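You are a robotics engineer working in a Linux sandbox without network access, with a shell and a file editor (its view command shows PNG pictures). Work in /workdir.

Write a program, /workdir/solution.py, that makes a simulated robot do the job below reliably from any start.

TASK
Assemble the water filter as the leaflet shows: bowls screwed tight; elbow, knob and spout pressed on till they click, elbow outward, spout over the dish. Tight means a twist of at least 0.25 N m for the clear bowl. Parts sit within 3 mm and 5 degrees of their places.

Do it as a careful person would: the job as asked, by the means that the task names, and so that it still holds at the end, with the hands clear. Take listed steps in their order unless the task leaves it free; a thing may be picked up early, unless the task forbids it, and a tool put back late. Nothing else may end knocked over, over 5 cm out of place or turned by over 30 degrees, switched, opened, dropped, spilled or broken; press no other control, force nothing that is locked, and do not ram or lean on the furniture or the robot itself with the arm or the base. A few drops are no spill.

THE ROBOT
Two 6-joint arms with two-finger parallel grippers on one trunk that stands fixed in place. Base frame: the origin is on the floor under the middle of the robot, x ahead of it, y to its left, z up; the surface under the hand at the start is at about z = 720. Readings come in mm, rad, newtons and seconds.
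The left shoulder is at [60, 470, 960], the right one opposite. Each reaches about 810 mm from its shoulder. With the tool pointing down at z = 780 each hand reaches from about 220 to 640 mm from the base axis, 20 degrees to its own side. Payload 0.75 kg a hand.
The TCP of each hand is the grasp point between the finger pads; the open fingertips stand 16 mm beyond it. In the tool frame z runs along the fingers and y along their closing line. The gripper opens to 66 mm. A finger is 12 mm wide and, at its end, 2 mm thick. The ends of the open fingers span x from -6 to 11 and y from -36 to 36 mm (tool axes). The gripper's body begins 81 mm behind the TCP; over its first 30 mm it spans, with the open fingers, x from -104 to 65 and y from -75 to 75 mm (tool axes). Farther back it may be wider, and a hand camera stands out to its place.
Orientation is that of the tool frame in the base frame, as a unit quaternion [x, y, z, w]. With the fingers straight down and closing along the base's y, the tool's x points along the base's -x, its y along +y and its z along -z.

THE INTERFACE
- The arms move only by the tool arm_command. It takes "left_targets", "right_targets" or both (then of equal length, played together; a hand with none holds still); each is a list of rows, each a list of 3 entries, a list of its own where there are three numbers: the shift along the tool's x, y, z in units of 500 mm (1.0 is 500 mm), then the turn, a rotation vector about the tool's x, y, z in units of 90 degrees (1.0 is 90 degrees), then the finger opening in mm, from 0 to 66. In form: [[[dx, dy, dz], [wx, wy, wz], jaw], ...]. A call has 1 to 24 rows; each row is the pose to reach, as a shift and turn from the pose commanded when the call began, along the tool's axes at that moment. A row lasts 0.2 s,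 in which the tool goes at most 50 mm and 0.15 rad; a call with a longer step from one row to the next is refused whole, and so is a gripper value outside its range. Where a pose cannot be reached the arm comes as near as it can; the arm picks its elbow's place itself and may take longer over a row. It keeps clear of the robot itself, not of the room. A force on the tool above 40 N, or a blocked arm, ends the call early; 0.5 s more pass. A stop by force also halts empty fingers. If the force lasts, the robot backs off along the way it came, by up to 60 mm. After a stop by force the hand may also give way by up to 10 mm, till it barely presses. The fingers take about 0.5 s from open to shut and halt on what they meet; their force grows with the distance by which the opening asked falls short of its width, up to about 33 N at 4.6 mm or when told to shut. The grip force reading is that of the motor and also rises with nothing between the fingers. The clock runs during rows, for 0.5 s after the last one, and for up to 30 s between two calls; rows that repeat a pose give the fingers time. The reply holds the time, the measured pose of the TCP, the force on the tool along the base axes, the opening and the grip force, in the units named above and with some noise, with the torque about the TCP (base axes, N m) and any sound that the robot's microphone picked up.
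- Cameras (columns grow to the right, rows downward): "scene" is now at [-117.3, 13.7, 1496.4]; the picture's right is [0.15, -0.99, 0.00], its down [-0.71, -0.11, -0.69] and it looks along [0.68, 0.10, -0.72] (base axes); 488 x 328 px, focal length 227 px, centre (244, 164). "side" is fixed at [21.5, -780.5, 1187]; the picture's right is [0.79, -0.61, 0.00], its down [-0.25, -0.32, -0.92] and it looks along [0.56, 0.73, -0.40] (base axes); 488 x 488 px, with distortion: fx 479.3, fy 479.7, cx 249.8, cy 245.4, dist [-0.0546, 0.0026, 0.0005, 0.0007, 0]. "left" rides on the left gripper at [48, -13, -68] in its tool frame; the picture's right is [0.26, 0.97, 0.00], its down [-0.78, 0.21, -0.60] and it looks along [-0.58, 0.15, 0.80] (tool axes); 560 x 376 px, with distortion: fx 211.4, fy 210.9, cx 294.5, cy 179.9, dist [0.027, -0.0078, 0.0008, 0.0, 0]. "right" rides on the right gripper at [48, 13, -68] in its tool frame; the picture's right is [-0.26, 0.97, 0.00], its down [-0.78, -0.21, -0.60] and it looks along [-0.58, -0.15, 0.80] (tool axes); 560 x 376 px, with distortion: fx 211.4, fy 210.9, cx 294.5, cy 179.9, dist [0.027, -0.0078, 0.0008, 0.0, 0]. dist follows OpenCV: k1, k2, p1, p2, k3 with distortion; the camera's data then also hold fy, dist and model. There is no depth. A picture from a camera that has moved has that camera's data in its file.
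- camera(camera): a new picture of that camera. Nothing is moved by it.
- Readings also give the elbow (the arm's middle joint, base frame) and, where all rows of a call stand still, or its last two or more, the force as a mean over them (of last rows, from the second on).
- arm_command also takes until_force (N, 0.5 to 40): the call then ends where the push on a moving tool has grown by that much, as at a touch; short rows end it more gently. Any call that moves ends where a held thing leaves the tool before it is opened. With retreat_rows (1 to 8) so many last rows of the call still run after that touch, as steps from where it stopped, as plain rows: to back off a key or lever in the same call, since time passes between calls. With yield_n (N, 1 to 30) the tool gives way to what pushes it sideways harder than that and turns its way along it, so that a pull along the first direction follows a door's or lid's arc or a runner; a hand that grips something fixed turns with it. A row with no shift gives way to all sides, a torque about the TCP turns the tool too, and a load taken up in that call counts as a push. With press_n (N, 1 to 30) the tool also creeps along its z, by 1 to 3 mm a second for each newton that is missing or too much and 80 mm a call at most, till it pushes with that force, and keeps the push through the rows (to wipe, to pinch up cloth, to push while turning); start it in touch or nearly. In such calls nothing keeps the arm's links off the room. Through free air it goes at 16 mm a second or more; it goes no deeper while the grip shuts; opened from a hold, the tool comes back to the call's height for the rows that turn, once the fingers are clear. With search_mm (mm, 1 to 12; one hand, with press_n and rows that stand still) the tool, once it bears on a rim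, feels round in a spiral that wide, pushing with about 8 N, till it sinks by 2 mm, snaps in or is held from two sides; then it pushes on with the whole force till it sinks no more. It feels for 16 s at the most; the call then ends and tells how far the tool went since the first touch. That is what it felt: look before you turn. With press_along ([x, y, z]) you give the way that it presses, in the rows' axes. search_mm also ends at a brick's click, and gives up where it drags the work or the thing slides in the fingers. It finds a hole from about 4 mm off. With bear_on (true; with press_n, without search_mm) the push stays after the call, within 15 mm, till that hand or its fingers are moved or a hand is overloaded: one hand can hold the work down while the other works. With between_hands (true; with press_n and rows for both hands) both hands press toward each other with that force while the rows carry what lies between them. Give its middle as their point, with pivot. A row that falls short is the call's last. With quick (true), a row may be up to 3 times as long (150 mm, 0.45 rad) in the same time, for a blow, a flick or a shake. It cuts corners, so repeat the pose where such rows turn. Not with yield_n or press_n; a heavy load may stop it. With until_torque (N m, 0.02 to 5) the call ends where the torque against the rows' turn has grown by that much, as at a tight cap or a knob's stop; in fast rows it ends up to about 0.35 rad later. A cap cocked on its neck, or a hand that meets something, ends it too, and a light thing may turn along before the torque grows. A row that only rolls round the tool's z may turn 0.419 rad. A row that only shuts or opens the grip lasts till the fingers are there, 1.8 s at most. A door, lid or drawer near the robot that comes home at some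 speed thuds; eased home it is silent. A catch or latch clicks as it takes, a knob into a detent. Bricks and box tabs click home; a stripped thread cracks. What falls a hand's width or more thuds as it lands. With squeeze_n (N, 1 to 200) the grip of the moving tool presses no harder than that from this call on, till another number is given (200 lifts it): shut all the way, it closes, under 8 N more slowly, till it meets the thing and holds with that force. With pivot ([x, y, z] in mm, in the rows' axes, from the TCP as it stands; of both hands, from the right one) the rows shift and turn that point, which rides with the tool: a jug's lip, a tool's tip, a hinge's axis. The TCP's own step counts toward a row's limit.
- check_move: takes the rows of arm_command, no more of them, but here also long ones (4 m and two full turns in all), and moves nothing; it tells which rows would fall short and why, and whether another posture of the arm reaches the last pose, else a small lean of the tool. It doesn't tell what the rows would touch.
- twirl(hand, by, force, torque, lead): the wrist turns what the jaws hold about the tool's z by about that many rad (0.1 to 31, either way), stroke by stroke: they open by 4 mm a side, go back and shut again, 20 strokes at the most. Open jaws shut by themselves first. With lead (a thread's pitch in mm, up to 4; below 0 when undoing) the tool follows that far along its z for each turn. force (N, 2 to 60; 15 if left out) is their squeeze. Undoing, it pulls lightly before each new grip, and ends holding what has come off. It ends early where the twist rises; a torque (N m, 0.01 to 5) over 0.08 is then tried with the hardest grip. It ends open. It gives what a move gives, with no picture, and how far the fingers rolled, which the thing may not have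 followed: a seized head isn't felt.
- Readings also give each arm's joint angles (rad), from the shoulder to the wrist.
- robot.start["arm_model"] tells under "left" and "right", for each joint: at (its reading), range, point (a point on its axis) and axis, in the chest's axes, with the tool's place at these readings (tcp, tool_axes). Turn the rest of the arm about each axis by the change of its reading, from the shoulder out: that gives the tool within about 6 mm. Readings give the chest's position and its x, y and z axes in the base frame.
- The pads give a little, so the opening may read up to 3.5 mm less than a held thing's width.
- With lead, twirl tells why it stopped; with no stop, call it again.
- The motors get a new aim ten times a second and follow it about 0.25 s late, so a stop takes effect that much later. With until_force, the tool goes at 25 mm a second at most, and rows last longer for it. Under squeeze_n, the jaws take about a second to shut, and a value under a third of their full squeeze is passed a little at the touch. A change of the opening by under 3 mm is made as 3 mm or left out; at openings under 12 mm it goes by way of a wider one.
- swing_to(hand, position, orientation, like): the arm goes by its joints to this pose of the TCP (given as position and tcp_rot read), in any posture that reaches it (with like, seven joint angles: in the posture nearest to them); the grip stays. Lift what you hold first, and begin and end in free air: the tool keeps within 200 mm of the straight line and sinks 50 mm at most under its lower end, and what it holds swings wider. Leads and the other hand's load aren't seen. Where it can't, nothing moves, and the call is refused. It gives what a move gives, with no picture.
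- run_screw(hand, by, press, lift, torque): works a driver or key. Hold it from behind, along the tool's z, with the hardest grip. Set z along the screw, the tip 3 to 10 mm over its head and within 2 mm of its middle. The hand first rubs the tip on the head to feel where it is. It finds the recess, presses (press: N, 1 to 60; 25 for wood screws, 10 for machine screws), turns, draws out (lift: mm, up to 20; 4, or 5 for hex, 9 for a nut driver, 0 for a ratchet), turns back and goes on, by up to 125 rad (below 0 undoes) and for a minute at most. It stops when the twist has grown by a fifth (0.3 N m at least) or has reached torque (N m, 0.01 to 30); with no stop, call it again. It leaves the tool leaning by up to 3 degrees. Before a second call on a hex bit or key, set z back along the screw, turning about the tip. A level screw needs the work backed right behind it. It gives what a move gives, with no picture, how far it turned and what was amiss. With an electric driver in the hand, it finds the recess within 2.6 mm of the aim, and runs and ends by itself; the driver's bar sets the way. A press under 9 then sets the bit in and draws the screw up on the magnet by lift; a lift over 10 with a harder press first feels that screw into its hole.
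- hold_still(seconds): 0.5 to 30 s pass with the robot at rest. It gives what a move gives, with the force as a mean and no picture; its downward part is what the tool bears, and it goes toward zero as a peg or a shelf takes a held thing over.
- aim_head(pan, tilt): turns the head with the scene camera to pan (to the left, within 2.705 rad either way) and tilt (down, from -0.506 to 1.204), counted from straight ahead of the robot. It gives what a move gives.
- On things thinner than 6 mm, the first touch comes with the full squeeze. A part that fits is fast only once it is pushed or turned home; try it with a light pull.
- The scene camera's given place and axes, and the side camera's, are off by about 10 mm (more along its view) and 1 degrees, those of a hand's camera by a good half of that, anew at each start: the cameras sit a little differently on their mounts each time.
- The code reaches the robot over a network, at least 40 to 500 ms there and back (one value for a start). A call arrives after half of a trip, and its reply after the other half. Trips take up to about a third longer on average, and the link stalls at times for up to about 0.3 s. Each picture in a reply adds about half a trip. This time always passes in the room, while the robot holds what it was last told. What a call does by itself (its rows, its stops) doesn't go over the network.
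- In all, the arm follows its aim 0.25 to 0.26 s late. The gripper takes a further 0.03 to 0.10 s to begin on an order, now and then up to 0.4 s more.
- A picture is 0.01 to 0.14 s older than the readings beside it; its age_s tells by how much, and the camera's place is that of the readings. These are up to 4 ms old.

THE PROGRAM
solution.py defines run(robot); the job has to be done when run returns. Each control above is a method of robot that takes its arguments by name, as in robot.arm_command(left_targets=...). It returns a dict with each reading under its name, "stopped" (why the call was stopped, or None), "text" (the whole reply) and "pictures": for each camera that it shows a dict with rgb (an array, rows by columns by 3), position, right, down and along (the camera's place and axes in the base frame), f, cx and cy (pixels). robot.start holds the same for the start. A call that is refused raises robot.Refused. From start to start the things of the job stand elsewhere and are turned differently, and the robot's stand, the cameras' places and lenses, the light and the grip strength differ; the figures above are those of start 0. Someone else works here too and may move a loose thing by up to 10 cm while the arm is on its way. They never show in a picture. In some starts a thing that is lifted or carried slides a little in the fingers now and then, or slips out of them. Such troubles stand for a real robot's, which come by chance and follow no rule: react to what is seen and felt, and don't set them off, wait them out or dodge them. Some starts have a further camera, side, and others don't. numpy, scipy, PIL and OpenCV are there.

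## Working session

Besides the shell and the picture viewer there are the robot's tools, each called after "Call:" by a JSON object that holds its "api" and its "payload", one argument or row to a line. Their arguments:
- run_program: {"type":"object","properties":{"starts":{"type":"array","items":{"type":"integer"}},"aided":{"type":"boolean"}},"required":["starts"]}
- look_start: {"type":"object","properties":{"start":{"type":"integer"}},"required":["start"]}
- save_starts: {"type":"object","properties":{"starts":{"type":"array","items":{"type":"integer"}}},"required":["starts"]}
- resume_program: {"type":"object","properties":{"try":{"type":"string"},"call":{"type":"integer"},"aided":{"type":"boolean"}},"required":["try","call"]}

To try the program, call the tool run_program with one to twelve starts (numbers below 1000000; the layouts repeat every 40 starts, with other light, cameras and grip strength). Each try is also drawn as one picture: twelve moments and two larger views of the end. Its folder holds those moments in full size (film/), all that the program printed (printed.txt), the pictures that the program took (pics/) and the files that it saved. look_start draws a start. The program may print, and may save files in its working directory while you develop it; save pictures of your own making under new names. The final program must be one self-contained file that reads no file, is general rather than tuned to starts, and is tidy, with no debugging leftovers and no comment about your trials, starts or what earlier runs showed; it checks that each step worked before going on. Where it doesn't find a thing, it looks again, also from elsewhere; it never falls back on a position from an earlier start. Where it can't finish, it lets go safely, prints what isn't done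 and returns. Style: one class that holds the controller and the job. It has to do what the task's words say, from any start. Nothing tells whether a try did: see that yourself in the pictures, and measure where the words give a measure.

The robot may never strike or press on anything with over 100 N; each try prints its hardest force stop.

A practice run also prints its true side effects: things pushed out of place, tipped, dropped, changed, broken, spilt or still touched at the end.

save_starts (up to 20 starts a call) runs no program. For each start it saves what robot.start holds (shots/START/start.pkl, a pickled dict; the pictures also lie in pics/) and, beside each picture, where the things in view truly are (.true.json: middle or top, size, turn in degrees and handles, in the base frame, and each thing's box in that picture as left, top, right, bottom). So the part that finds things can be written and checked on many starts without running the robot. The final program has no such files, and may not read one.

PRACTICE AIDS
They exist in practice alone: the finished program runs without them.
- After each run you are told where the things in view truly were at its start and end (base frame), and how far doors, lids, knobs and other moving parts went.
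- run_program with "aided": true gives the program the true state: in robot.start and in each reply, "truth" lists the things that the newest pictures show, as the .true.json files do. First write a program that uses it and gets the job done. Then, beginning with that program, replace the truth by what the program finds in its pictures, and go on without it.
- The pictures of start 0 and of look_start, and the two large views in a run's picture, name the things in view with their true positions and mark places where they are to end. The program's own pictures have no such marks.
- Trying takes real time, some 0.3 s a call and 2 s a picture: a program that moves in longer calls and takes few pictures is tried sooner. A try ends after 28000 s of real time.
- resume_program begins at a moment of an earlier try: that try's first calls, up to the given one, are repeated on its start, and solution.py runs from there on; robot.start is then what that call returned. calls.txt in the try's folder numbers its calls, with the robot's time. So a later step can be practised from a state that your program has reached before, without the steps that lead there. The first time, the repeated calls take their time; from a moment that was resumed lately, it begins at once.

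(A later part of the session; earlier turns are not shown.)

```bash
cd /workdir && wc -l dev/src/*.py && cat dev/harness.py
```

```text
  160 dev/src/a_geo.py
  310 dev/src/b_vis.py
  232 dev/src/c_models.py
  314 dev/src/d_robot.py
  101 dev/src/e_find.py
  242 dev/src/f_plan.py
  354 dev/src/g_handle.py
 1713 total
import pickle,time,os,sys,copy,traceback
from show import *
import job
class Counted:
    def __init__(s,robot,n=0): s.r=robot; s.n=n; s.start=robot.start; s.Refused=robot.Refused; s.truth=robot.start.get('truth'); s.log=[]; s.pic=None; s.wait=0
    def __getattr__(s,name):
        f=getattr(s.r,name)
        def call(**kw):
            t=time.time(); r=f(**kw); s.n+=1; s.wait+=time.time()-t
            if r.get('truth'): s.truth=r['truth']
            if name=='camera': s.pic=r['pictures'][kw['camera']]
            else:
                o={k:(len(v) if k.endswith('targets') else np.round(v,2).tolist() if isinstance(v,(list,float)) else v) for k,v in kw.items()}
                with open('calls_dev.txt','a') as g: g.write(f"#{s.n} {name} {o} :: {r['text']}\n".replace('\n',' | ')+'\n')
            return r
        return call
def fmt(w):
    if isinstance(w,(float,np.floating)): return f'{w:.2f}'
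    if isinstance(w,np.ndarray): return '['+' '.join(f'{x:.1f}' if abs(x)>=3 else f'{x:.2f}' for x in w.ravel())+']'
    return str(w)
class Dev(job.FilterAssembly):
    def __init__(s,robot,resume=None):
        s.t0=time.time()
        if not resume: super().__init__(Counted(robot))
        else:
            s.robot=Counted(robot)
            st=pickle.load(open(f'/workdir/runs/{resume[0]}/state{resume[1]}.pkl','rb')); s.__dict__.update(st); s.robot.n=resume[1]
    def note(s,*words,view=None,fits=(),loud=False):
        if view is not None and hasattr(view,'arm'):
            with open('notes.pkl','ab') as f: pickle.dump(dict(n=s.robot.n,words=words,arm=view.arm.name,mount=view.arm.mount,pose=view.pose,tool=view.tool,width=view.width,table=s.tables[view.arm.name],fit=fits[0].pose if fits else None,base=s.base,things=[(t.name,t.pose) for t in s.things],truth=view.truth,png=cv2.imencode('.png',view.raw['rgb'])[1],cam={k:v for k,v in view.raw.items() if k!='rgb'}),f)
        line=f'#{s.robot.n} '+' '.join(fmt(w) for w in words)
        with open('log.txt','a') as f: f.write(line+'\n')
        if loud: print(line)
        if view is not None:
            os.makedirs('ov',exist_ok=True); im=draw(view,fits,2)
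            cv2.imwrite(f"ov/{s.robot.n:04d}_{words[0].split()[0]}.jpg",(im[::-1,::-1] if hasattr(view,'arm') else im)[...,::-1],[1,92])
    def follow(s,arm,path,*a,**k):
        q0,aim0,tr0=s.joints(arm),arm.aim.copy(),arm.trend.copy(); r=super().follow(arm,path,*a,**k)
        with open('servo.pkl','ab') as f: pickle.dump(dict(n=s.robot.n,arm=arm.name,q0=q0,goal=path[-1],q1=s.joints(arm),aim0=aim0,aim1=arm.aim,tr0=tr0,tr1=arm.trend,k=k,stop=r,adrift=arm.adrift,F=s.reading(arm,'wrist_force')),f)
        return r
    def look(s,c):
        v=super().look(c); v.raw=s.robot.pic; v.truth=s.robot.truth; return v
    def say(s,*w,**k): s.note(*w,loud=True,**k)
    def checkpoint(s,tag=''):
        pickle.dump({k:v for k,v in s.__dict__.items() if k not in('robot','t0','reply') and not callable(v)}|dict(reply={k:v for k,v in s.reply.items() if k!='pictures'}),open(f'state{s.robot.n}.pkl','wb')); s.note('checkpoint',tag)
    def keep(s,view,tag=''):
        "save a view for offline work"
        d=NS(picture=view.raw,table=s.tables[view.arm.name if hasattr(view,'arm') else 'scene'],pose=view.pose,tag=tag,n=s.robot.n,truth=view.truth,base=s.base,
             **(dict(arm=view.arm.name,mount=view.arm.mount,q=view.q,width=view.width) if hasattr(view,'arm') else {}))
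        with open('views.pkl','ab') as f: pickle.dump(d,f)
    def true(s,name):
        return [t for t in s.robot.start['truth'] if name in t['name']]
    def done(s): print(f'calls {s.robot.n} real {time.time()-s.t0:.0f}s cpu {time.process_time():.0f}s sim {s.reply["clock"]} mem {__import__("resource").getrusage(0).ru_maxrss//1000}')
def load_views(run):
    out=[]
    with open(f'/workdir/runs/{run}/views.pkl','rb') as f:
        while True:
            try: d=pickle.load(f)
            except EOFError: return out
            V=make_view(d.picture,d.table); V.__dict__.update({k:v for k,v in d.__dict__.items() if k!='picture'}); V.raw=d.picture['rgb']
            if hasattr(d,'mount'): mask_fingers(V,d.mount,d.width)
            out.append(V)
NAMEMAP={'red seal ring':'ring','sediment candle':'sediment','carbon candle':'carbon','ceramic candle':'ceramic','drip dish':'dish','drip grid':'grid','clear bowl':'bowl','blue inlet elbow':'elbow','green knob':'knob','chrome spout':'spout'}
def resume(robot,run,n):
    J=Dev(robot,(run,n)); J.reply=robot.start
    for t in J.things:
        t.kind=KINDS[t.name]
        for k,v in dict(fast=False,in_doubt=False,tried=[]).items(): t.__dict__.setdefault(k,v)
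        if t.seat is not None: t.seat=min((s for n,s in STEPS if n==t.name),key=lambda s:norm((s-t.seat).ravel()))
    return J
def state(J,a,tag=''):
    r=J.reply; J.say(tag,'tcp',J.tool(a)[:3,3]-J.base[:3,3],*(['load',untwist(inv(J.base@a.load.thing.seat)@J.tool(a)@a.load.pose)*[1,1,1,57,57,57]] if a.load else []),'F',J.reading(a,'wrist_force'),'M',J.reading(a,'moment'),'w',J.reading(a,'width'),J.reading(a,'grasp_force'),
        ' | '.join(l for l in r['text'].split('\n') if not l.startswith(('left','right','chest','head','clock','stops so'))))
def rel(J,names):
    "truth of the things in the newest picture, relative to the base's origin"
    b=[t for t in J.robot.truth if 'base' in t['name']]
    if not b: return 'no base'
    b=b[0]; B=shift([*b['centre'][:2],720])@spin(2,np.radians(b['yaw']+90))
    return f"base {b['centre'][:2]} {b['yaw']} "+' '.join(f"{t['name'].split()[-1]}{carry(inv(B),np.array(t['centre'])).round().astype(int).tolist()} y{t['yaw']:.0f} t{t['tilt']}" for t in J.robot.truth if any(n in t['name'] for n in names) and norm(carry(inv(B),np.array(t['centre']))[:1])<45 and abs(carry(inv(B),np.array(t['centre']))[1])<230)
def guarded(f):
    def run(robot):
        try: f(robot)
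        except Exception as e:
            tb=traceback.extract_tb(e.__traceback__); print('EXC',repr(e)[:200],' < '.join(f'{t.name}:{t.lineno}' for t in tb[::-1][:6]))
    return run

def whole(J,first=0,last=99):
    try:
        if not J.things:
            J.prepare(); J.checkpoint('surveyed')
            for t in J.beside_base(): J.persist(J.clear_early,t)
            J.checkpoint('cleared')
        for k,(name,seat) in list(enumerate(STEPS))[first:last]:
            J.persist(J.fit_part,name,seat); J.note('truth',rel(J,[name])); J.checkpoint(f'step {k+1}')
        for a in J.arms: J.travel(a,a.home)
    finally: J.done()
```

```bash
cd /workdir && cat dev/src/a_geo.py dev/src/b_vis.py dev/src/c_models.py
```

```text
"""Assembles the water filter with two soft arms and the cameras on their hands.

Lengths are in mm and angles in rad. A pose is a 4 x 4 matrix in the robot's base frame.
"""
from functools import lru_cache
from types import SimpleNamespace as NS

import cv2
import numpy as np
from scipy.sparse.csgraph import dijkstra
from scipy.spatial.transform import Rotation

cv2.setNumThreads(1)
X, Y, Z = np.eye(3)
TABLE = 720.0


# ---------------------------------------------------------------- geometry

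def dot(a, b):
    return np.einsum('...i,...i', a, b)


def norm(v):
    return np.sqrt(dot(v, v))


def unit(v):
    v = np.asarray(v, float)
    return v / np.maximum(norm(v), 1e-9)[..., None]


def cross(a, b):
    return a[..., [1, 2, 0]] * b[..., [2, 0, 1]] - a[..., [2, 0, 1]] * b[..., [1, 2, 0]]


def shift(p):
    """The pose, or the poses, that shift by p."""
    p = np.asarray(p, float)
    T = np.tile(np.eye(4), p.shape[:-1] + (1, 1))
    T[..., :3, 3] = p
    return T


def spin(axis, angle):
    """The pose, or the poses, that turn about axis 0, 1 or 2."""
    T = np.tile(np.eye(4), np.shape(angle) + (1, 1))
    i, j = (axis + 1) % 3, (axis + 2) % 3
    T[..., i, i] = T[..., j, j] = np.cos(angle)
    T[..., j, i] = np.sin(angle)
    T[..., i, j] = -T[..., j, i]
    return T


def frame(origin, z, x):
    """The pose with this origin and z axis whose x axis comes nearest to x."""
    z = unit(z)
    y = unit(cross(z, np.asarray(x, float)))
    T = shift(origin + 0 * y)
    T[..., :3, :3] = np.stack(np.broadcast_arrays(cross(y, z), y, z), -1)
    return T


def inv(T):
    back = shift(-np.einsum('...ji,...j', T[..., :3, :3], T[..., :3, 3]))
    back[..., :3, :3] = np.swapaxes(T[..., :3, :3], -1, -2)
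    return back


def carry(T, points):
    """Points of a frame, seen from outside of it."""
    origin = T[..., :3, 3] if np.ndim(points) == 1 else T[..., None, :3, 3]
    return np.asarray(points, float) @ np.swapaxes(T[..., :3, :3], -1, -2) + origin


def twist(x):
    """The pose of a shift and a rotation vector."""
    T = shift(x[..., :3])
    T[..., :3, :3] = Rotation.from_rotvec(x[..., 3:]).as_matrix()
    return T


def untwist(T):
    return np.concatenate([T[..., :3, 3], Rotation.from_matrix(T[..., :3, :3]).as_rotvec()], -1)


def angle(a, b):
    return np.arccos(np.clip(dot(unit(a), unit(b)), -1, 1))


def yaw_of(T):
    return np.arctan2(T[1, 0], T[0, 0])


def belief(mm, degrees, axes=np.eye(4)):
    """The information matrix of a pose that is known this well along and about some axes, given in its frame."""
    spread = np.r_[np.broadcast_to(mm, 3), np.radians(np.broadcast_to(degrees, 3))]
    J = untwist(inv(axes) @ twist(1e-4 * np.eye(6)) @ axes) * 1e4 / spread
    return J @ J.T


def mesh(*ranges):
    """All combinations of the given values, one flat array for each range."""
    return [a.ravel() for a in np.meshgrid(*ranges, indexing='ij')]


# ---------------------------------------------------------------- the arms

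SIDES = dict(left=1, right=-1)
LINKS = ((2, (0, 0, 0)), (1, (59.6, 0, 300)), (1, (0, 0, 300)), (2, (0, 0, 0)), (1, (0, 0, 0)), (2, (0, 0, 199.75)))
LOW = np.array([-2.0, -1.7, 0.5, -2.9, 0.25, -2.95])
HIGH = np.array([2.0, 1.2, 2.75, 2.9, 2.12, 2.95])
# How far each joint trails its aim: by itself, for each N m of weight, and the same two against its motion.
LAG = np.array([[0, 0, 5.5, 0], [6.5, -3.6, 7, 0.8], [0, -3.2, 5.5, 0], [0, 0, 1.5, 0], [-1.5, 0, 1.5, 0], [0, 0, 3, 0]]) * 1e-3
GIVE = np.array([5.7, 5.7, 4.5, 15, 15, 30]) * 1e-3  # How far each joint gives for each N m.
ERROR_SPREAD = np.r_[8, 8, 8, np.radians([1.5, 2, 2, 4, 4, 4]), 0.7, 0.7, 0.7, np.radians([0.3, 0.3, 0.3])]


def links(root, q):
    """The frames at the far end of each link, for joint angles q."""
    T, frames = shift(root), []
    for j, (axis, length) in enumerate(LINKS):
        T = T @ spin(axis, q[..., j]) @ shift(length)
        frames.append(T)
    return frames


def joints_for(root, T):
    """The joint angles that give the tool poses T. Out of reach, the elbow comes out straight."""
    wrist = T[..., :3, 3] - T[..., :3, 2] * LINKS[5][1][2] - root
    (offset, _, upper), lower = LINKS[1][1], LINKS[2][1][2]
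    kink, upper = np.arctan2(offset, upper), np.hypot(offset, upper)
    waist = np.arctan2(wrist[..., 1], wrist[..., 0])
    bend = np.arccos(np.clip((dot(wrist, wrist) - upper ** 2 - lower ** 2) / (2 * upper * lower), -1, 1))
    shoulder = angle(wrist, Z) - np.arctan2(lower * np.sin(bend), upper + lower * np.cos(bend)) - kink
    M = spin(1, -shoulder - bend - kink) @ spin(2, -waist) @ T
    return np.stack([waist, shoulder, bend + kink, np.arctan2(M[..., 1, 2], M[..., 0, 2]),
                     np.arccos(np.clip(M[..., 2, 2], -1, 1)), np.arctan2(M[..., 2, 1], -M[..., 2, 0])], -1)


def leverage(q, point):
    """The torque on each joint for each N that pushes up at a point of the tool."""
    frames = links(np.zeros(3), q)
    pivots = np.array([np.zeros(3)] + [T[:3, 3] for T in frames[:-1]])
    return cross(np.array([T[:3, axis] for T, (axis, _) in zip(frames, LINKS)]), carry(frames[-1], point) - pivots)[:, 2] / 1000


def lag_terms(q, trend):
    """What each joint's lag depends on: the torque of the arm's weight and which way it last went."""
    frames = links(np.zeros(3), q)
    F = [T[..., :3, 3] for T in frames]
    masses = ((0.8, F[1] / 2), (0.7, (F[1] + F[2]) / 2), (0.9, 0.45 * F[5] + 0.55 * F[2]))
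    torque = np.stack([sum(dot(frames[j][..., :3, LINKS[j][0]], cross(centre - F[min(j - 1, 2) if j else 0], -9.81e-3 * mass * Z))
                           for mass, centre in masses[max(0, min(j - 1, 2)):]) for j in range(6)], -1)
    return np.stack(np.broadcast_arrays(1.0, torque, trend, trend * np.abs(torque)), -1)


def pointing(place, heading, tilt, roll=0.0):
    """A tool pose that leans by tilt from straight down toward heading, the camera behind it."""
    return shift(place) @ spin(2, heading) @ spin(1, np.pi - tilt) @ spin(2, roll)


# ---------------------------------------------------------------- seeing

# Log brightness, red over green, blue over green, and the spreads of brightness and hue.
COLOURS = dict(white=(0.6, 0, 0, 0.4, 0.15), shade=(-0.1, 0, 0, 0.4, 0.15), grey=(0.25, 0, 0.02, 0.6, 0.14),
               black=(-1.3, -0.05, 0, 0.5, 0.18), slate=(-0.8, -0.04, 0.04, 0.45, 0.15), chrome=(0.1, 0, 0, 1.5, 0.14),
               blue=(-0.3, -0.55, 0.5, 0.7, 0.28), red=(-0.25, 0.98, -0.1, 0.6, 0.33), orange=(-0.4, 0.5, -0.5, 0.6, 0.25),
               green=(-0.45, -0.8, -0.5, 0.6, 0.28), brass=(-0.2, 0.25, -0.9, 0.6, 0.35), wood=(-0.25, 0.35, -0.42, 0.6, 0.2),
               table=(-0.15, -0.235, -0.2, 0.5, 0.12), glass=(-0.45, -0.26, -0.11, 0.3, 0.08), finger=(-1.5, 0, 0, 0.6, 0.3))
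NAMES = list(COLOURS)
TONES = np.array(list(COLOURS.values()), np.float32)
BLUR = 0.3  # Pixels by which an outline looks drawn in.


def tone(rgb):
    log = np.log(rgb + 0.08)
    return np.stack([np.log(rgb.mean(-1) + 0.02), log[..., 0] - log[..., 1], log[..., 2] - log[..., 1]], -1)


def likeness(tones, known):
    """How like a known colour the tones are, from 0 to 1."""
    d = tones - known[..., :3]
    d = (d[..., 0] / known[..., 3]) ** 2 + (d[..., 1] ** 2 + d[..., 2] ** 2) / known[..., 4] ** 2
    return 1 / (1 + 0.5 * d + 0.25 * d * d)


def shape(rounds=(), boxes=(), tubes=(), lines=(), step=3.0):
    """The edges and solids of a thing, as short pieces of rounded creases between two faces.

    rounds: foot, axis, length, radius, bore, bevel, colours of side, end and bore, and letters
    for what shows (side, foot, top; in capitals, the bore's rim). boxes: corners, bevel, colour.
    tubes: points, radius, colour. lines: ends, outward direction, number of pieces, colour.
    """
    rows, solids = [], []

    def add(points, tangent, face_a, face_b, radius, colour_a, colour_b):
        rest = np.tile([radius, NAMES.index(colour_a), NAMES.index(colour_b)], (len(points), 1))
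        rows.append(np.hstack([points] + [np.broadcast_to(v, points.shape) for v in (tangent, face_a, face_b)] + [rest]))

    def along(length):
        count = max(1, round(length / step))
        return (np.arange(count)[:, None] + 0.5) / count

    for foot, axis, length, radius, bore, bevel, colours, shows in rounds:
        side, end, inner = (colours.split() * 3)[:3]
        foot, axis = np.array(foot, float), unit(axis)
        turn = 2 * np.pi * along(max(2 * np.pi * radius, 12 * step))
        across = unit(cross(axis, X if abs(axis[0]) < 0.9 else Y))
        out = np.cos(turn) * across + np.sin(turn) * cross(axis, across)
        solids.append(np.r_[foot, axis, length, radius, bore])
        if 's' in shows:
            add(foot + axis * length * along(length), axis, 0, 0, radius, side, side)
        for letter, centre, up in (('f', foot, -axis), ('t', foot + axis * length, axis)):
            if letter in shows:
                add(centre - up * bevel + out * (radius - bevel), cross(axis, out), up, out, bevel, end, side)
            if letter.upper() in shows:
                add(centre + out * bore, cross(axis, out), up, -out, 0, end, inner)
    for low, high, bevel, colour in boxes:
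        low, size = np.add(low, bevel), np.subtract(high, low) - 2 * bevel
        for i, s, t in zip(*mesh(range(3), (0, 1), (0, 1))):
            e, f, g = np.roll(np.eye(3), -i, 0)
            if i == 2 or (t, s)[i]:
                add(low + size * (s * f + t * g + e * along(size[i] / 2)), e, f * (2 * s - 1), g * (2 * t - 1), bevel, colour, colour)
    for points, radius, colour in tubes:
            add(a + (b - a) * along(norm(b - a)), unit(b - a), 0, 0, radius, colour, colour)
            solids.append(np.r_[a, unit(b - a), norm(b - a), radius, 0])
    for a, b, out, count, colour in lines:
        add(a + (b - a) * along(count * step), unit(b - a), out, out, 0, colour, colour)
    A = np.concatenate(rows)
    return NS(points=A[:, :3], tangent=A[:, 3:6], face_a=A[:, 6:9], face_b=A[:, 9:12], radius=A[:, 12:13],
              colour_a=A[:, 13].astype(int), colour_b=A[:, 14].astype(int), solids=np.reshape(solids, (-1, 9)),
              boxes=[(np.add(low, 0.4 * bevel), np.subtract(high, 0.4 * bevel)) for low, high, bevel, _ in boxes])


def hidden(form, eye, points, grow=-0.3):
    """Which points the solids of a shape hide from the eye."""
    ray, far = unit(points - eye), norm(points - eye)[:, None] - 0.7
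    foot, axis, (length, radius, bore) = form.solids[:, :3], form.solids[:, 3:6], form.solids[:, 6:].T
    start = eye - foot
    start_z, ray_z = dot(start, axis), ray @ axis.T + 1e-9
    slope = np.maximum(1 - ray_z ** 2, 1e-9)
    middle, miss = (ray_z * start_z - ray @ start.T) / slope, dot(start, start) - start_z ** 2
    wall, hole = (np.sqrt(np.maximum(middle ** 2 - (miss - r * r) / slope, 0))
                  for r in (radius + grow, np.maximum(bore - grow, 0) * (bore > 0)))
    ends = np.array([-grow - start_z, length + grow - start_z])[:, None] / ray_z
    enter = np.maximum(np.maximum(ends.min(0), middle - wall), 0)
    leave = np.minimum(np.minimum(ends.max(0), middle + wall), far)
    hollow = np.maximum(np.minimum(leave, middle + hole) - np.maximum(enter, middle - hole), 0)
    covered = (leave - enter - hollow > 0.05).any(1)
    for low, high in form.boxes:
        ends = np.array([low - grow - eye, high + grow - eye])[:, None] / (ray + 1e-9)
        covered |= np.minimum(ends.max(0).min(1), far[:, 0]) > np.maximum(ends.min(0).max(1), 0)
    return covered


def contour(form, eye, keep=None):
    """The outlines and the borders between colours that a shape shows to the eye."""
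    view = eye - form.points
    view -= form.tangent * dot(view, form.tangent)[:, None]
    sine, view = np.minimum(form.radius / (norm(view)[:, None] + 1e-9), 1), unit(view)
    aside, count = cross(form.tangent, view) * np.sqrt(1 - sine ** 2), len(view)
    normal = np.concatenate([sine * view + aside, sine * view - aside, unit(form.face_a + form.face_b)])
    source, facing_a, facing_b = np.arange(3 * count) % count, dot(view, form.face_a), dot(view, form.face_b)
    points = form.points[source] + normal * form.radius[source]
    out = np.concatenate([normal[:2 * count], form.face_b - form.face_a])
    colour = np.concatenate([np.where(facing_a > 0, form.colour_a, form.colour_b)] * 2 + [form.colour_a])
    if keep is None:
        shown = (dot(normal, form.face_a[source]) >= 0) & (dot(normal, form.face_b[source]) >= 0)
        shown[2 * count:] = (facing_a > 0.1) & (facing_b > 0.1) & (form.colour_a != form.colour_b)
        keep = np.flatnonzero(shown)
        keep = keep[~hidden(form, eye, points[keep])]
    return NS(points=points[keep], tangent=form.tangent[source[keep]], out=out[keep], colour=colour[keep], keep=keep)


def table_colour(rgb):
    """The mean colour of the green table in a picture, which serves as white balance."""
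    pixels = rgb[::3, ::3].reshape(-1, 3).astype(np.float32) + 1
    red, blue = np.log(pixels[:, [0, 2]] / pixels[:, 1:2]).T
    green = (red + blue < -0.33) & (red < -0.1) & (red > -0.7) & (blue < -0.05) & (pixels[:, 1] > 45)
    return np.median(pixels[green], 0) if green.mean() > 0.02 else None


def camera_pose(picture):
    return frame(np.array(picture['position'], float), picture['along'], picture['right'])


def make_view(picture, table):
    """A picture in balanced colours, with its lens and its camera's pose as the robot gives it."""
    rgb = cv2.GaussianBlur(picture['rgb'].astype(np.float32), (0, 0), 0.6) * np.float32([0.77, 1, 0.8] / table)
    return NS(rgb=rgb, focal=np.array([picture['f'], picture.get('fy', picture['f'])]),
              centre=np.array([picture['cx'], picture['cy']]) - 0.5, dist=picture.get('dist', np.zeros(5)),
              pose=camera_pose(picture), free=np.ones(rgb.shape[:2], np.uint8))


def project(view, points):
    """The pixels of points in the camera's frame."""
    depth = np.maximum(points[..., 2], 1.0)
    x, y = points[..., 0] / depth, points[..., 1] / depth
    r, (k1, k2, p1, p2, k3) = np.minimum(x * x + y * y, 4), view.dist
    gain = 1 + r * (k1 + r * (k2 + r * k3))
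    return np.stack([x * gain + 2 * p1 * x * y + p2 * (r + 2 * x * x),
                     y * gain + 2 * p2 * x * y + p1 * (r + 2 * y * y)], -1) * view.focal + view.centre


def sample(image, pixels):
    pixels = pixels.astype(np.float32)
    values = cv2.remap(image, pixels.reshape(-1, *pixels.shape[-2:]), None, cv2.INTER_LINEAR)
    return values.reshape(pixels.shape[:-1] + image.shape[2:])


def find_edges(view, form, T, reach, others=()):
    """Seeks a shape's edges within reach pixels. T and the poses of others are in the camera's frame."""
    lines = contour(form, inv(T)[:3, 3])
    points, turn = carry(T, lines.points), T[:3, :3].T
    pixels = project(view, points)
    tangent, out = (project(view, points + 0.1 * v @ turn) - pixels for v in (lines.tangent, lines.out))
    normal = unit(tangent[:, ::-1] * [1, -1])
< truncated lines 320-463 >
...count):
    return sorted(found, key=lambda entry: -entry[0])[:count]


def visibility(view, points):
    """The share of the points that lie in the free part of a view."""
    local = carry(inv(view.pose), points)
    return np.mean(sample(view.free, project(view, local)) * (local[:, 2] > 0.45 * norm(local)))


# ---------------------------------------------------------------- the things

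NECKS = (133.7, 46.5, -40.7)
DECK, NECK_TOP, TRAY, PEG_TOP = 27.5, 42.7, 9.7, 41.4
INLET, TAP, OUTLET, SEAT = (0.2, 198.8), (-27.9, -113.9), (24.25, -114), (0, -185)
CANDLES, PRESS_FITS = ('sediment', 'carbon', 'ceramic'), ('elbow', 'knob', 'spout')
STEPS = [(name, shift([0, y, height])) for names, height in ((3 * ['ring'], DECK), (CANDLES, DECK), (3 * ['bowl'], DECK + 4))
         for name, y in zip(names, NECKS)]
STEPS += [('elbow', shift([*INLET, DECK]) @ spin(2, np.pi / 2)), ('knob', shift([*TAP, DECK])), ('dish', shift([*SEAT, TRAY])),
          ('grid', shift([*SEAT, TRAY + 19])), ('spout', shift([*OUTLET, DECK]) @ spin(2, np.arctan2(*np.subtract(SEAT, OUTLET)[::-1])))]
PITCH, TIGHT = 3.0, 0.42  # The bowls' thread, and the twist to be read at the wrist, its friction included.
HOOK = np.radians(12)  # How far a ring is tilted to hook it over its neck.
UPRIGHT = np.eye(4)
AROUND = np.radians(np.arange(0, 360, 15))
STAND_OFF, LIFT = 55.0, 40.0
REGRASP = 2.5  # The cost of setting a thing down on its way.
PAD, TIP = np.array([2.5, 0, 9]), np.array([2.7, 0, 16])
LOOKOUTS = ((400, 120, 965, -0.5, 0), (490, 130, 1020, -0.4, 0.2), (540, 310, 1020, 0, 0.25), (550, 470, 965, -0.1, 0.1),
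            (420, 500, 965, -0.1, 0), (400, 330, 965, 0.1, 0), (230, 170, 965, -0.4, 0), (250, 330, 965, -0.1, -0.1), (250, 470, 965, 0.1, 0))


def bulk(rounds=(), boxes=()):
    """The room that a thing takes: cylinders (foot, axis, length, radius, bore) and boxes (corners)."""
    rounds = [(np.array(foot, float), unit(axis), *sizes) for foot, axis, *sizes in rounds]
    balls, turn = [], np.linspace(0, 2 * np.pi, 10, endpoint=False)
    for foot, axis, length, radius, _ in rounds:
        if length > 2 * radius or radius < 6:
            heights = np.linspace(min(radius, length / 2), max(length - radius, length / 2), int(length / max(radius, 8)) + 1)
            balls += [np.r_[foot + height * axis, radius] for height in heights]
        if radius >= 6:
            rim = carry(frame(foot, axis, axis[[1, 2, 0]]), radius * np.c_[np.cos(turn), np.sin(turn), 0 * turn])
            balls += list(np.c_[np.r_[rim, rim + length * axis], np.zeros(20)])
    balls += [np.r_[corner, 0] for low, high in boxes for corner in zip(*mesh(*zip(low, high)))]
    return NS(rounds=rounds, boxes=np.reshape(boxes, (-1, 2, 3)), balls=np.array(balls))


def distance(room, points):
    """How far points, given in a thing's frame, are outside of it."""
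    beyond = []
    for foot, axis, length, radius, bore in room.rounds:
        height = (points - foot) @ axis
        out = norm(points - foot - height[..., None] * axis)
        beyond.append(np.stack([np.maximum(out - radius, bore - out) if bore else out - radius, np.maximum(-height, height - length)], -1))
    beyond += [np.maximum(low - points, points - high) for low, high in room.boxes]
    return np.min([norm(np.maximum(b, 0)) + np.minimum(b.max(-1), 0) for b in beyond], 0)


def hand_balls(side, width):
    """Balls that cover the hand at this opening, as x, y, z and radius in the tool's frame."""
    balls = [(x, y * (width / 2 + out), 16 - depth, 0.03 * depth)
             for depth in (0, 6, 13, 22, 33, 46, 62) for y in (1, -1) for x in (8 + 0.25 * depth, -3 - 0.36 * depth)
             for out in (0.1 * depth, 2.3 + min(0.435 * depth, 25))]
    balls += [(20, y * (width / 2 + out), -52, 10) for y in (1, -1) for out in (13, 19)]
    balls += [(x, y, -84, 23) for x in (-14, 8) for y in (-58, -29, 0, 29, 58)]
    balls += [(44, -10 * side, -75, 25), (-96, 0, -111, 28), (-58, 0, -116, 26), (0, 0, -125, 34), (0, 0, -165, 34), (0, 0, -205, 42)]
    return np.array(balls)


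def opening_for(width):
    return min(width + 11.5, 66.0)


def grips(point, width, tilts, headings=(0,), pad=8.0, penalty=0.0):
    """Ways to hold a thing, with a point of it between the pads, pad mm beyond the TCP."""
    heading, tilt = np.radians(mesh(headings, tilts))
    return [(T, width, penalty) for T in pointing(np.array(point, float), heading, tilt) @ shift([-2.5, 0, -pad])]


def circle(radius, height, count=8):
    turn = np.linspace(0, 2 * np.pi, count, endpoint=False)
    return np.c_[radius * np.cos(turn), radius * np.sin(turn), np.full(count, height)]


def block(xs, ys, zs):
    return np.c_[tuple(mesh(xs, ys, zs))]


def kind(form, room, probes, holds, rests, rise, mouth, symmetric=True, drop=0.0, clarity=0.4):
    """A kind of part. Its origin is where it meets its seat, and z points up from there.

    At the height rise it is clear of the seat, at mouth it begins to enter, and at drop it is let go.
    clarity is the share of its edges that has to show where it is said to be.
    """
    poses, widths, penalties = map(np.array, zip(*holds))
    return NS(form=form, room=room, probes=probes, holds=poses, widths=widths, penalties=penalties, rests=rests, rise=rise,
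              mouth=mouth, symmetric=symmetric, drop=drop, clarity=clarity, middle=room.balls[:, :3].mean(0))


def lying(height, droop=0.0, roll=0.0):
    return shift(height * Z) @ spin(1, np.radians(90 + droop)) @ spin(2, np.radians(roll))


def ring_kind():
    form = shape(tubes=[(circle(27, 2, 48)[np.arange(-1, 48)], 2.0, 'red')])
    probes = ('red', 2, circle(27, 2, 24)), ('red', -1, circle(18, 2)), ('red', -1, circle(36, 2))
    holds = grips((0, 27, 2), 4, range(-60, 61, 10), (0, 180), pad=12)
    rests = [UPRIGHT, shift(12 * Z), shift(DECK * Z), shift((DECK + 12) * Z) @ spin(1, 0.4)]
    return kind(form, bulk([((0, 0, 0), Z, 4, 29, 25)]), probes, holds, rests, 31, 15, drop=19, clarity=0.55)


def candle_kind(colour):
    form = shape([((0, 0, 0), Z, 4.5, 20.4, 0, 0.7, 'grey', 'f'), ((0, 0, 4.5), Z, 85.5, 19.8, 0, 0, colour, 's'),
                  ((0, 0, 90), Z, 4.5, 20.4, 6.4, 0.7, 'grey grey black', 'tTf')])
    holds = grips((0, 0, 78), 40, range(-90, 91, 10)) + grips((0, 0, 58), 40, range(-90, 91, 15), penalty=0.3)
    probes = ((colour, 0.7, np.r_[circle(12, 12, 4), circle(12, 36, 4), circle(12, 60, 4)]), ('grey', 0.4, circle(14, 93, 6)),
              ('table', 0.2, circle(32, 0)), (colour, -0.4, circle(34, 12)), ('grey', -0.3, circle(32, 93, 6)))
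    return kind(form, bulk([((0, 0, 0), Z, 95, 20.5, 0)]), probes, holds, [UPRIGHT, lying(20.5)], 38, 22)


def bowl_kind():
    form = shape([((0, 0, 0), Z, 16, 29, 24.6, 0.7, 'blue', 'sftFT'), ((0, 0, 16), Z, 83, 26, 25.99, 5, 'glass', 'st')])
    holds = grips((0, 0, 80), 52, range(-100, 101, 10)) + grips((0, 0, 55), 52, range(-105, 106, 15), penalty=0.3)
    holds += grips((0, 0, 32), 52, range(45, 136, 15), pad=10, penalty=1) + grips((0, 0, 8), 58, range(60, 136, 15), penalty=1)
    holds += grips((0, 0, 82), 52, range(-100, 101, 20), pad=12, penalty=1.5)
    probes = (('blue', 1, circle(27, 8, 12)), ('glass', 0.4, np.r_[circle(14, 54, 4), circle(14, 84, 4)]),
              ('blue', -0.5, np.r_[circle(40, 8), circle(14, 54, 4)]))
    room = bulk([((0, 0, 0), Z, 16, 29, 0), ((0, 0, 16), Z, 83, 26, 0)])
    return kind(form, room, probes, holds, [UPRIGHT, lying(29.5, 2)], 104, 11, drop=8, clarity=0.27)


def elbow_kind():
    form = shape([((0, 0, 0), Z, 31, 9.6, 5, 0.7, 'blue', 'sf'), ((0, 0, 24), Z, 10, 9.6, 0, 3, 'blue', 't'),
                  ((0, 0, 24.8), X, 21.2, 6.1, 0, 0, 'blue', 's'), ((21.2, 0, 24.8), X, 5.1, 7.3, 0, 0.7, 'blue', 'sft')], step=1.5)
    holds = grips((0, 0, 23), 19, range(-70, 71, 10), (0, 180))
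    for pad in (11, 13):
        holds += grips((8.3, 0, 24.8), 36, range(-120, 121, 15), (83, 90, 97, -83, -90, -97), pad, pad / 3 - 2.5)
        for turn in np.radians((85, 95, -85, -95)):
            end_to_end = grips((0, 0, 0), 34, range(-45, 46, 15), (0, 180), pad, pad / 3 - 2)
            holds += [(shift(17 * Z) @ spin(0, turn) @ T, *rest) for T, *rest in end_to_end]
    probes = (('blue', 0.6, block((-5, 5), 0, (4, 16, 29))), ('blue', 0.4, block((15, 22), 0, 25)),
              ('blue', -0.9, np.r_[block((-19, 22), 0, 4), block((-19, 36), 0, 25), block((0, 20), 0, 43), [(0, 0, -10)]]))
    return kind(form, bulk([((0, 0, 0), Z, 34, 9.6, 0), ((0, 0, 24.8), X, 26.3, 7.3, 0)]), probes, holds,
                [UPRIGHT, lying(9.6, 2, 85), lying(9.6, 2, -85)], 28, 14, symmetric=False)


def knob_kind():
    form = shape([((0, 0, 0), Z, 21, 14, 0, 1.5, 'green', 'sft')], step=2)
    probes = ('green', 1, circle(8, 18)), ('green', -0.7, circle(24, 18))
    return kind(form, bulk([((0, 0, 0), Z, 21, 14, 0)]), probes, grips((0, 0, 13), 28, range(-70, 71, 10)), [UPRIGHT], 28, 14)


def dish_kind():
    form = shape([((0, 0, 0), Z, 23.6, 28, 24.3, 0.7, 'slate slate black', 'sftT')])
    probes = ('slate', 1, np.r_[circle(22, 24, 12), circle(22, 6), circle(8, 6, 4)]), ('slate', -0.8, circle(37, 24, 12))
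    return kind(form, bulk([((0, 0, 0), Z, 24, 28, 0)]), probes, grips((0, 0, 16), 56, range(-60, 61, 10), pad=10), [UPRIGHT], 22, 6)


def grid_kind():
    form = shape([((0, 0, 5), Z, 9, 28, 0, 0.3, 'table chrome', 't')])
    probes = ('grey', 1, np.r_[circle(23, 13, 12), circle(10, 13, 6)]), ('grey', -0.8, circle(35, 13, 12))
    return kind(form, bulk([((0, 0, 0), Z, 14, 28, 0)]), probes, grips((0, 0, 10), 56, range(-60, 61, 10), pad=12), [UPRIGHT], 22, 5)


def either_way(*angles):
    return [sign * value for sign in (1, -1) for value in angles]


def spout_kind(on_peg=False):
    """The thin stem swings in the fingers, so the spout is set on its peg by its socket, and then turned by its top."""
    x, z = np.array([(0, 37), (0, 130), (9, 143.5), (20, 151), (55, 152), (71, 145.5), (75, 132), (75.5, 112)]).T
    tube = np.c_[x, 0 * x, z]
    form = shape([((0, 0, 0), Z, 29, 9.5, 0, 0.7, 'chrome', 'sf'), ((0, 0, 28), Z, 9, 9.5, 0, 8, 'chrome', 't')],
                 tubes=[(tube, 3.85, 'chrome')])
    room = bulk([((0, 0, 0), Z, 31, 10, 0)] + [(a, b - a, norm(b - a), 4.3, 0) for a, b in zip(tube, tube[1:])])
    if on_peg:
        holds = grips((0, 0, 128), 8, range(-50, 51, 10), (0, 180), 9)
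        holds += grips((0, 0, 114), 8, either_way(35, 50, 65), either_way(30, 60, 90, 120, 150), 11, 3)
    else:
        holds = grips((0, 0, 18), 20, either_way(48, 54, 60, 70, 85, 100, 115), either_way(60, 75, 90, 105, 120), 10.5)
        for piece, pad, penalty in ((shift(48 * Z), 11.5, 1), (shift(80 * Z), 12.5, 1.5), (shift(115 * Z), 13, 2),
                                    (shift([37, 0, 151.5]) @ spin(1, np.pi / 2), 13.5, 2.5), (shift([75, 0, 122]), 13.5, 3)):
            holds += [(piece @ T, *rest) for T, *rest in grips((0, 0, 0), 8, either_way(55, 72, 90, 108, 125), either_way(78, 90, 102), pad, penalty)]
    core = np.r_[block(0, 0, (8, 22, 45, 60, 75, 90, 105, 120)), tube[2:], [(37, 0, 152)]]
    beside = np.r_[block((-12, 12), 0, (45, 75, 105)), block(37, 0, (140, 164)), block((63, 88), 0, 120)]
    probes = ('chrome', 1, core), ('chrome', -0.8, beside)
    rests = [lying(height, droop, roll) for height, droop in ((11, 2.5), (11, -2), (17, 5), (10.5, -9)) for roll in (90, -90)]
    return kind(form, room, probes, holds, rests, 28, 14, symmetric=False, clarity=0.36)


def base_kind():
    necks = [((0, y, DECK), Z, NECK_TOP - DECK, 24.5, 21.05) for y in NECKS]
    spigots = [((0, y, DECK), Z, 22.1, 5.9, 0) for y in NECKS]
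    pegs = [((*place, DECK), Z, PEG_TOP - DECK, radius, 0) for place, radius in ((INLET, 4.8), (TAP, 3.9), (OUTLET, 6.4))]
    seat = ((*SEAT, TRAY), Z, 6.3, 32, 28.8)
    body, tray = ((-49.9, -141.5, 0), (49.9, 223.5, DECK)), ((-37.8, -223.5, 0), (37.8, -138.5, TRAY))
    form = shape([(*r, 0, 'white white shade', 'T') for r in necks + [seat]] + [(*r, 0, 'shade white', 't') for r in spigots]
                 + [(*r, 0.7, colour, 'st') for r, colour in zip(pegs, ('blue', 'brass', 'shade'))],
                 [(*body, 4.75, 'white'), (*tray, 1, 'white')])
    return NS(form=form, room=bulk(necks + spigots + pegs + [seat], [body, tray]), middle=np.zeros(3))


def fixture(form, room, probes, rest=UPRIGHT):
    return NS(form=form, room=room, probes=probes, rests=[rest], symmetric=False, middle=room.balls[:, :3].mean(0))


def rack_kind():
    plate = (-30.5, -124, 0), (30.5, 124, 4)
    probes = (('wood', 0.7, block((-24, 24), np.linspace(-117, 117, 9), 4)), ('wood', 0.7, block((-24, 0, 24), (-117, 117), 4)),
              ('wood', -0.8, np.r_[block((-39, 39), (-100, 0, 100), 4), block((-15, 15), (-133, 133), 4)]))
    return fixture(shape(boxes=[(*plate, 0.5, 'wood')]), bulk(boxes=[plate] + [((x - 4, -120, 0), (x + 4, 120, 12)) for x in (-13.5, 13.5)]), probes)


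def stand_kind():
    plate, post = ((-29, -90, 0), (29, 90, 7)), ((-14, -78, 0), Z, 114)
    probes = (('wood', 0.6, block((-22, 22), np.linspace(-82, 82, 6), 4)), ('wood', 0.4, block(-14, -78, (36, 60, 84, 102))),
              ('wood', -0.8, np.r_[block((-38, 38), (-60, 0, 60), 4), block((-15, 15), (-99, 99), 4)]))
    room = bulk([(*post, 10, 0), ((8, -5, 0), Z, 21, 6.5, 0), ((8, 54, 0), Z, 21, 4.5, 0)], [plate])
    return fixture(shape([(*post, 9, 0, 1, 'wood', 'st')], [(*plate, 0.5, 'wood')]), room, probes)


def leaflet_kind():
    lines = [(-205 * Y, 205 * Y, -Z, 80, 'grey')] + [(210 * out + 5 * Z, 210 * out + 120 * Z, out, 30, 'grey') for out in (Y, -Y)]
    probes = (('grey', 1, block(0, np.linspace(-200, 200, 11), (13, 40, 101))), ('table', 0.5, block(-9, np.linspace(-200, 200, 11), -4)),
              ('table', 0.5, block(0, (-221, 221), (13, 40))))
    return fixture(shape(lines=lines), bulk(boxes=[((-4, -214, 0), (100, 214, 301))]), probes, spin(1, np.radians(27)))


KINDS = dict(leaflet=leaflet_kind(), stand=stand_kind(), rack=rack_kind(),
             ring=ring_kind(), sediment=candle_kind('grey'), carbon=candle_kind('black'), ceramic=candle_kind('orange'),
             bowl=bowl_kind(), elbow=elbow_kind(), knob=knob_kind(), dish=dish_kind(), grid=grid_kind(), spout=spout_kind())
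ON_PEG = dict(KINDS, spout=spout_kind(on_peg=True))
BASE = base_kind()
BASE.probes = (('white', 1.0, block((-36, 36), np.linspace(-130, 210, 12), DECK)), ('white', 0.2, block((-20, 20), (-170, -205), TRAY)),
               ('table', 0.4, block((-90, 68), np.linspace(-130, 210, 8), DECK)), ('table', 0.3, block((-30, 0, 30), (-250, 244), DECK)))
ON_STAND = shift([8, -5, 7]) @ spin(2, np.arctan2(-73, -22))
UNSEEN = bulk(boxes=[((-500, -900, 0), (500, 900, 170)), ((150, -300, 0), (500, 300, 275))])
BODY = bulk(boxes=[((-400, -700, 750), (158, 700, 835))])
# The robot keeps these balls round its hand off its body.
BODY_GUARD = np.array([(x, side * y, z, radius) for side in (1, -1)
                       for x, y, z, radius in ((0, 25, -9, 53), (-48, 36, -40, 41), (-2, 29, -87, 76), (-107, 31, -101, 35))])
```

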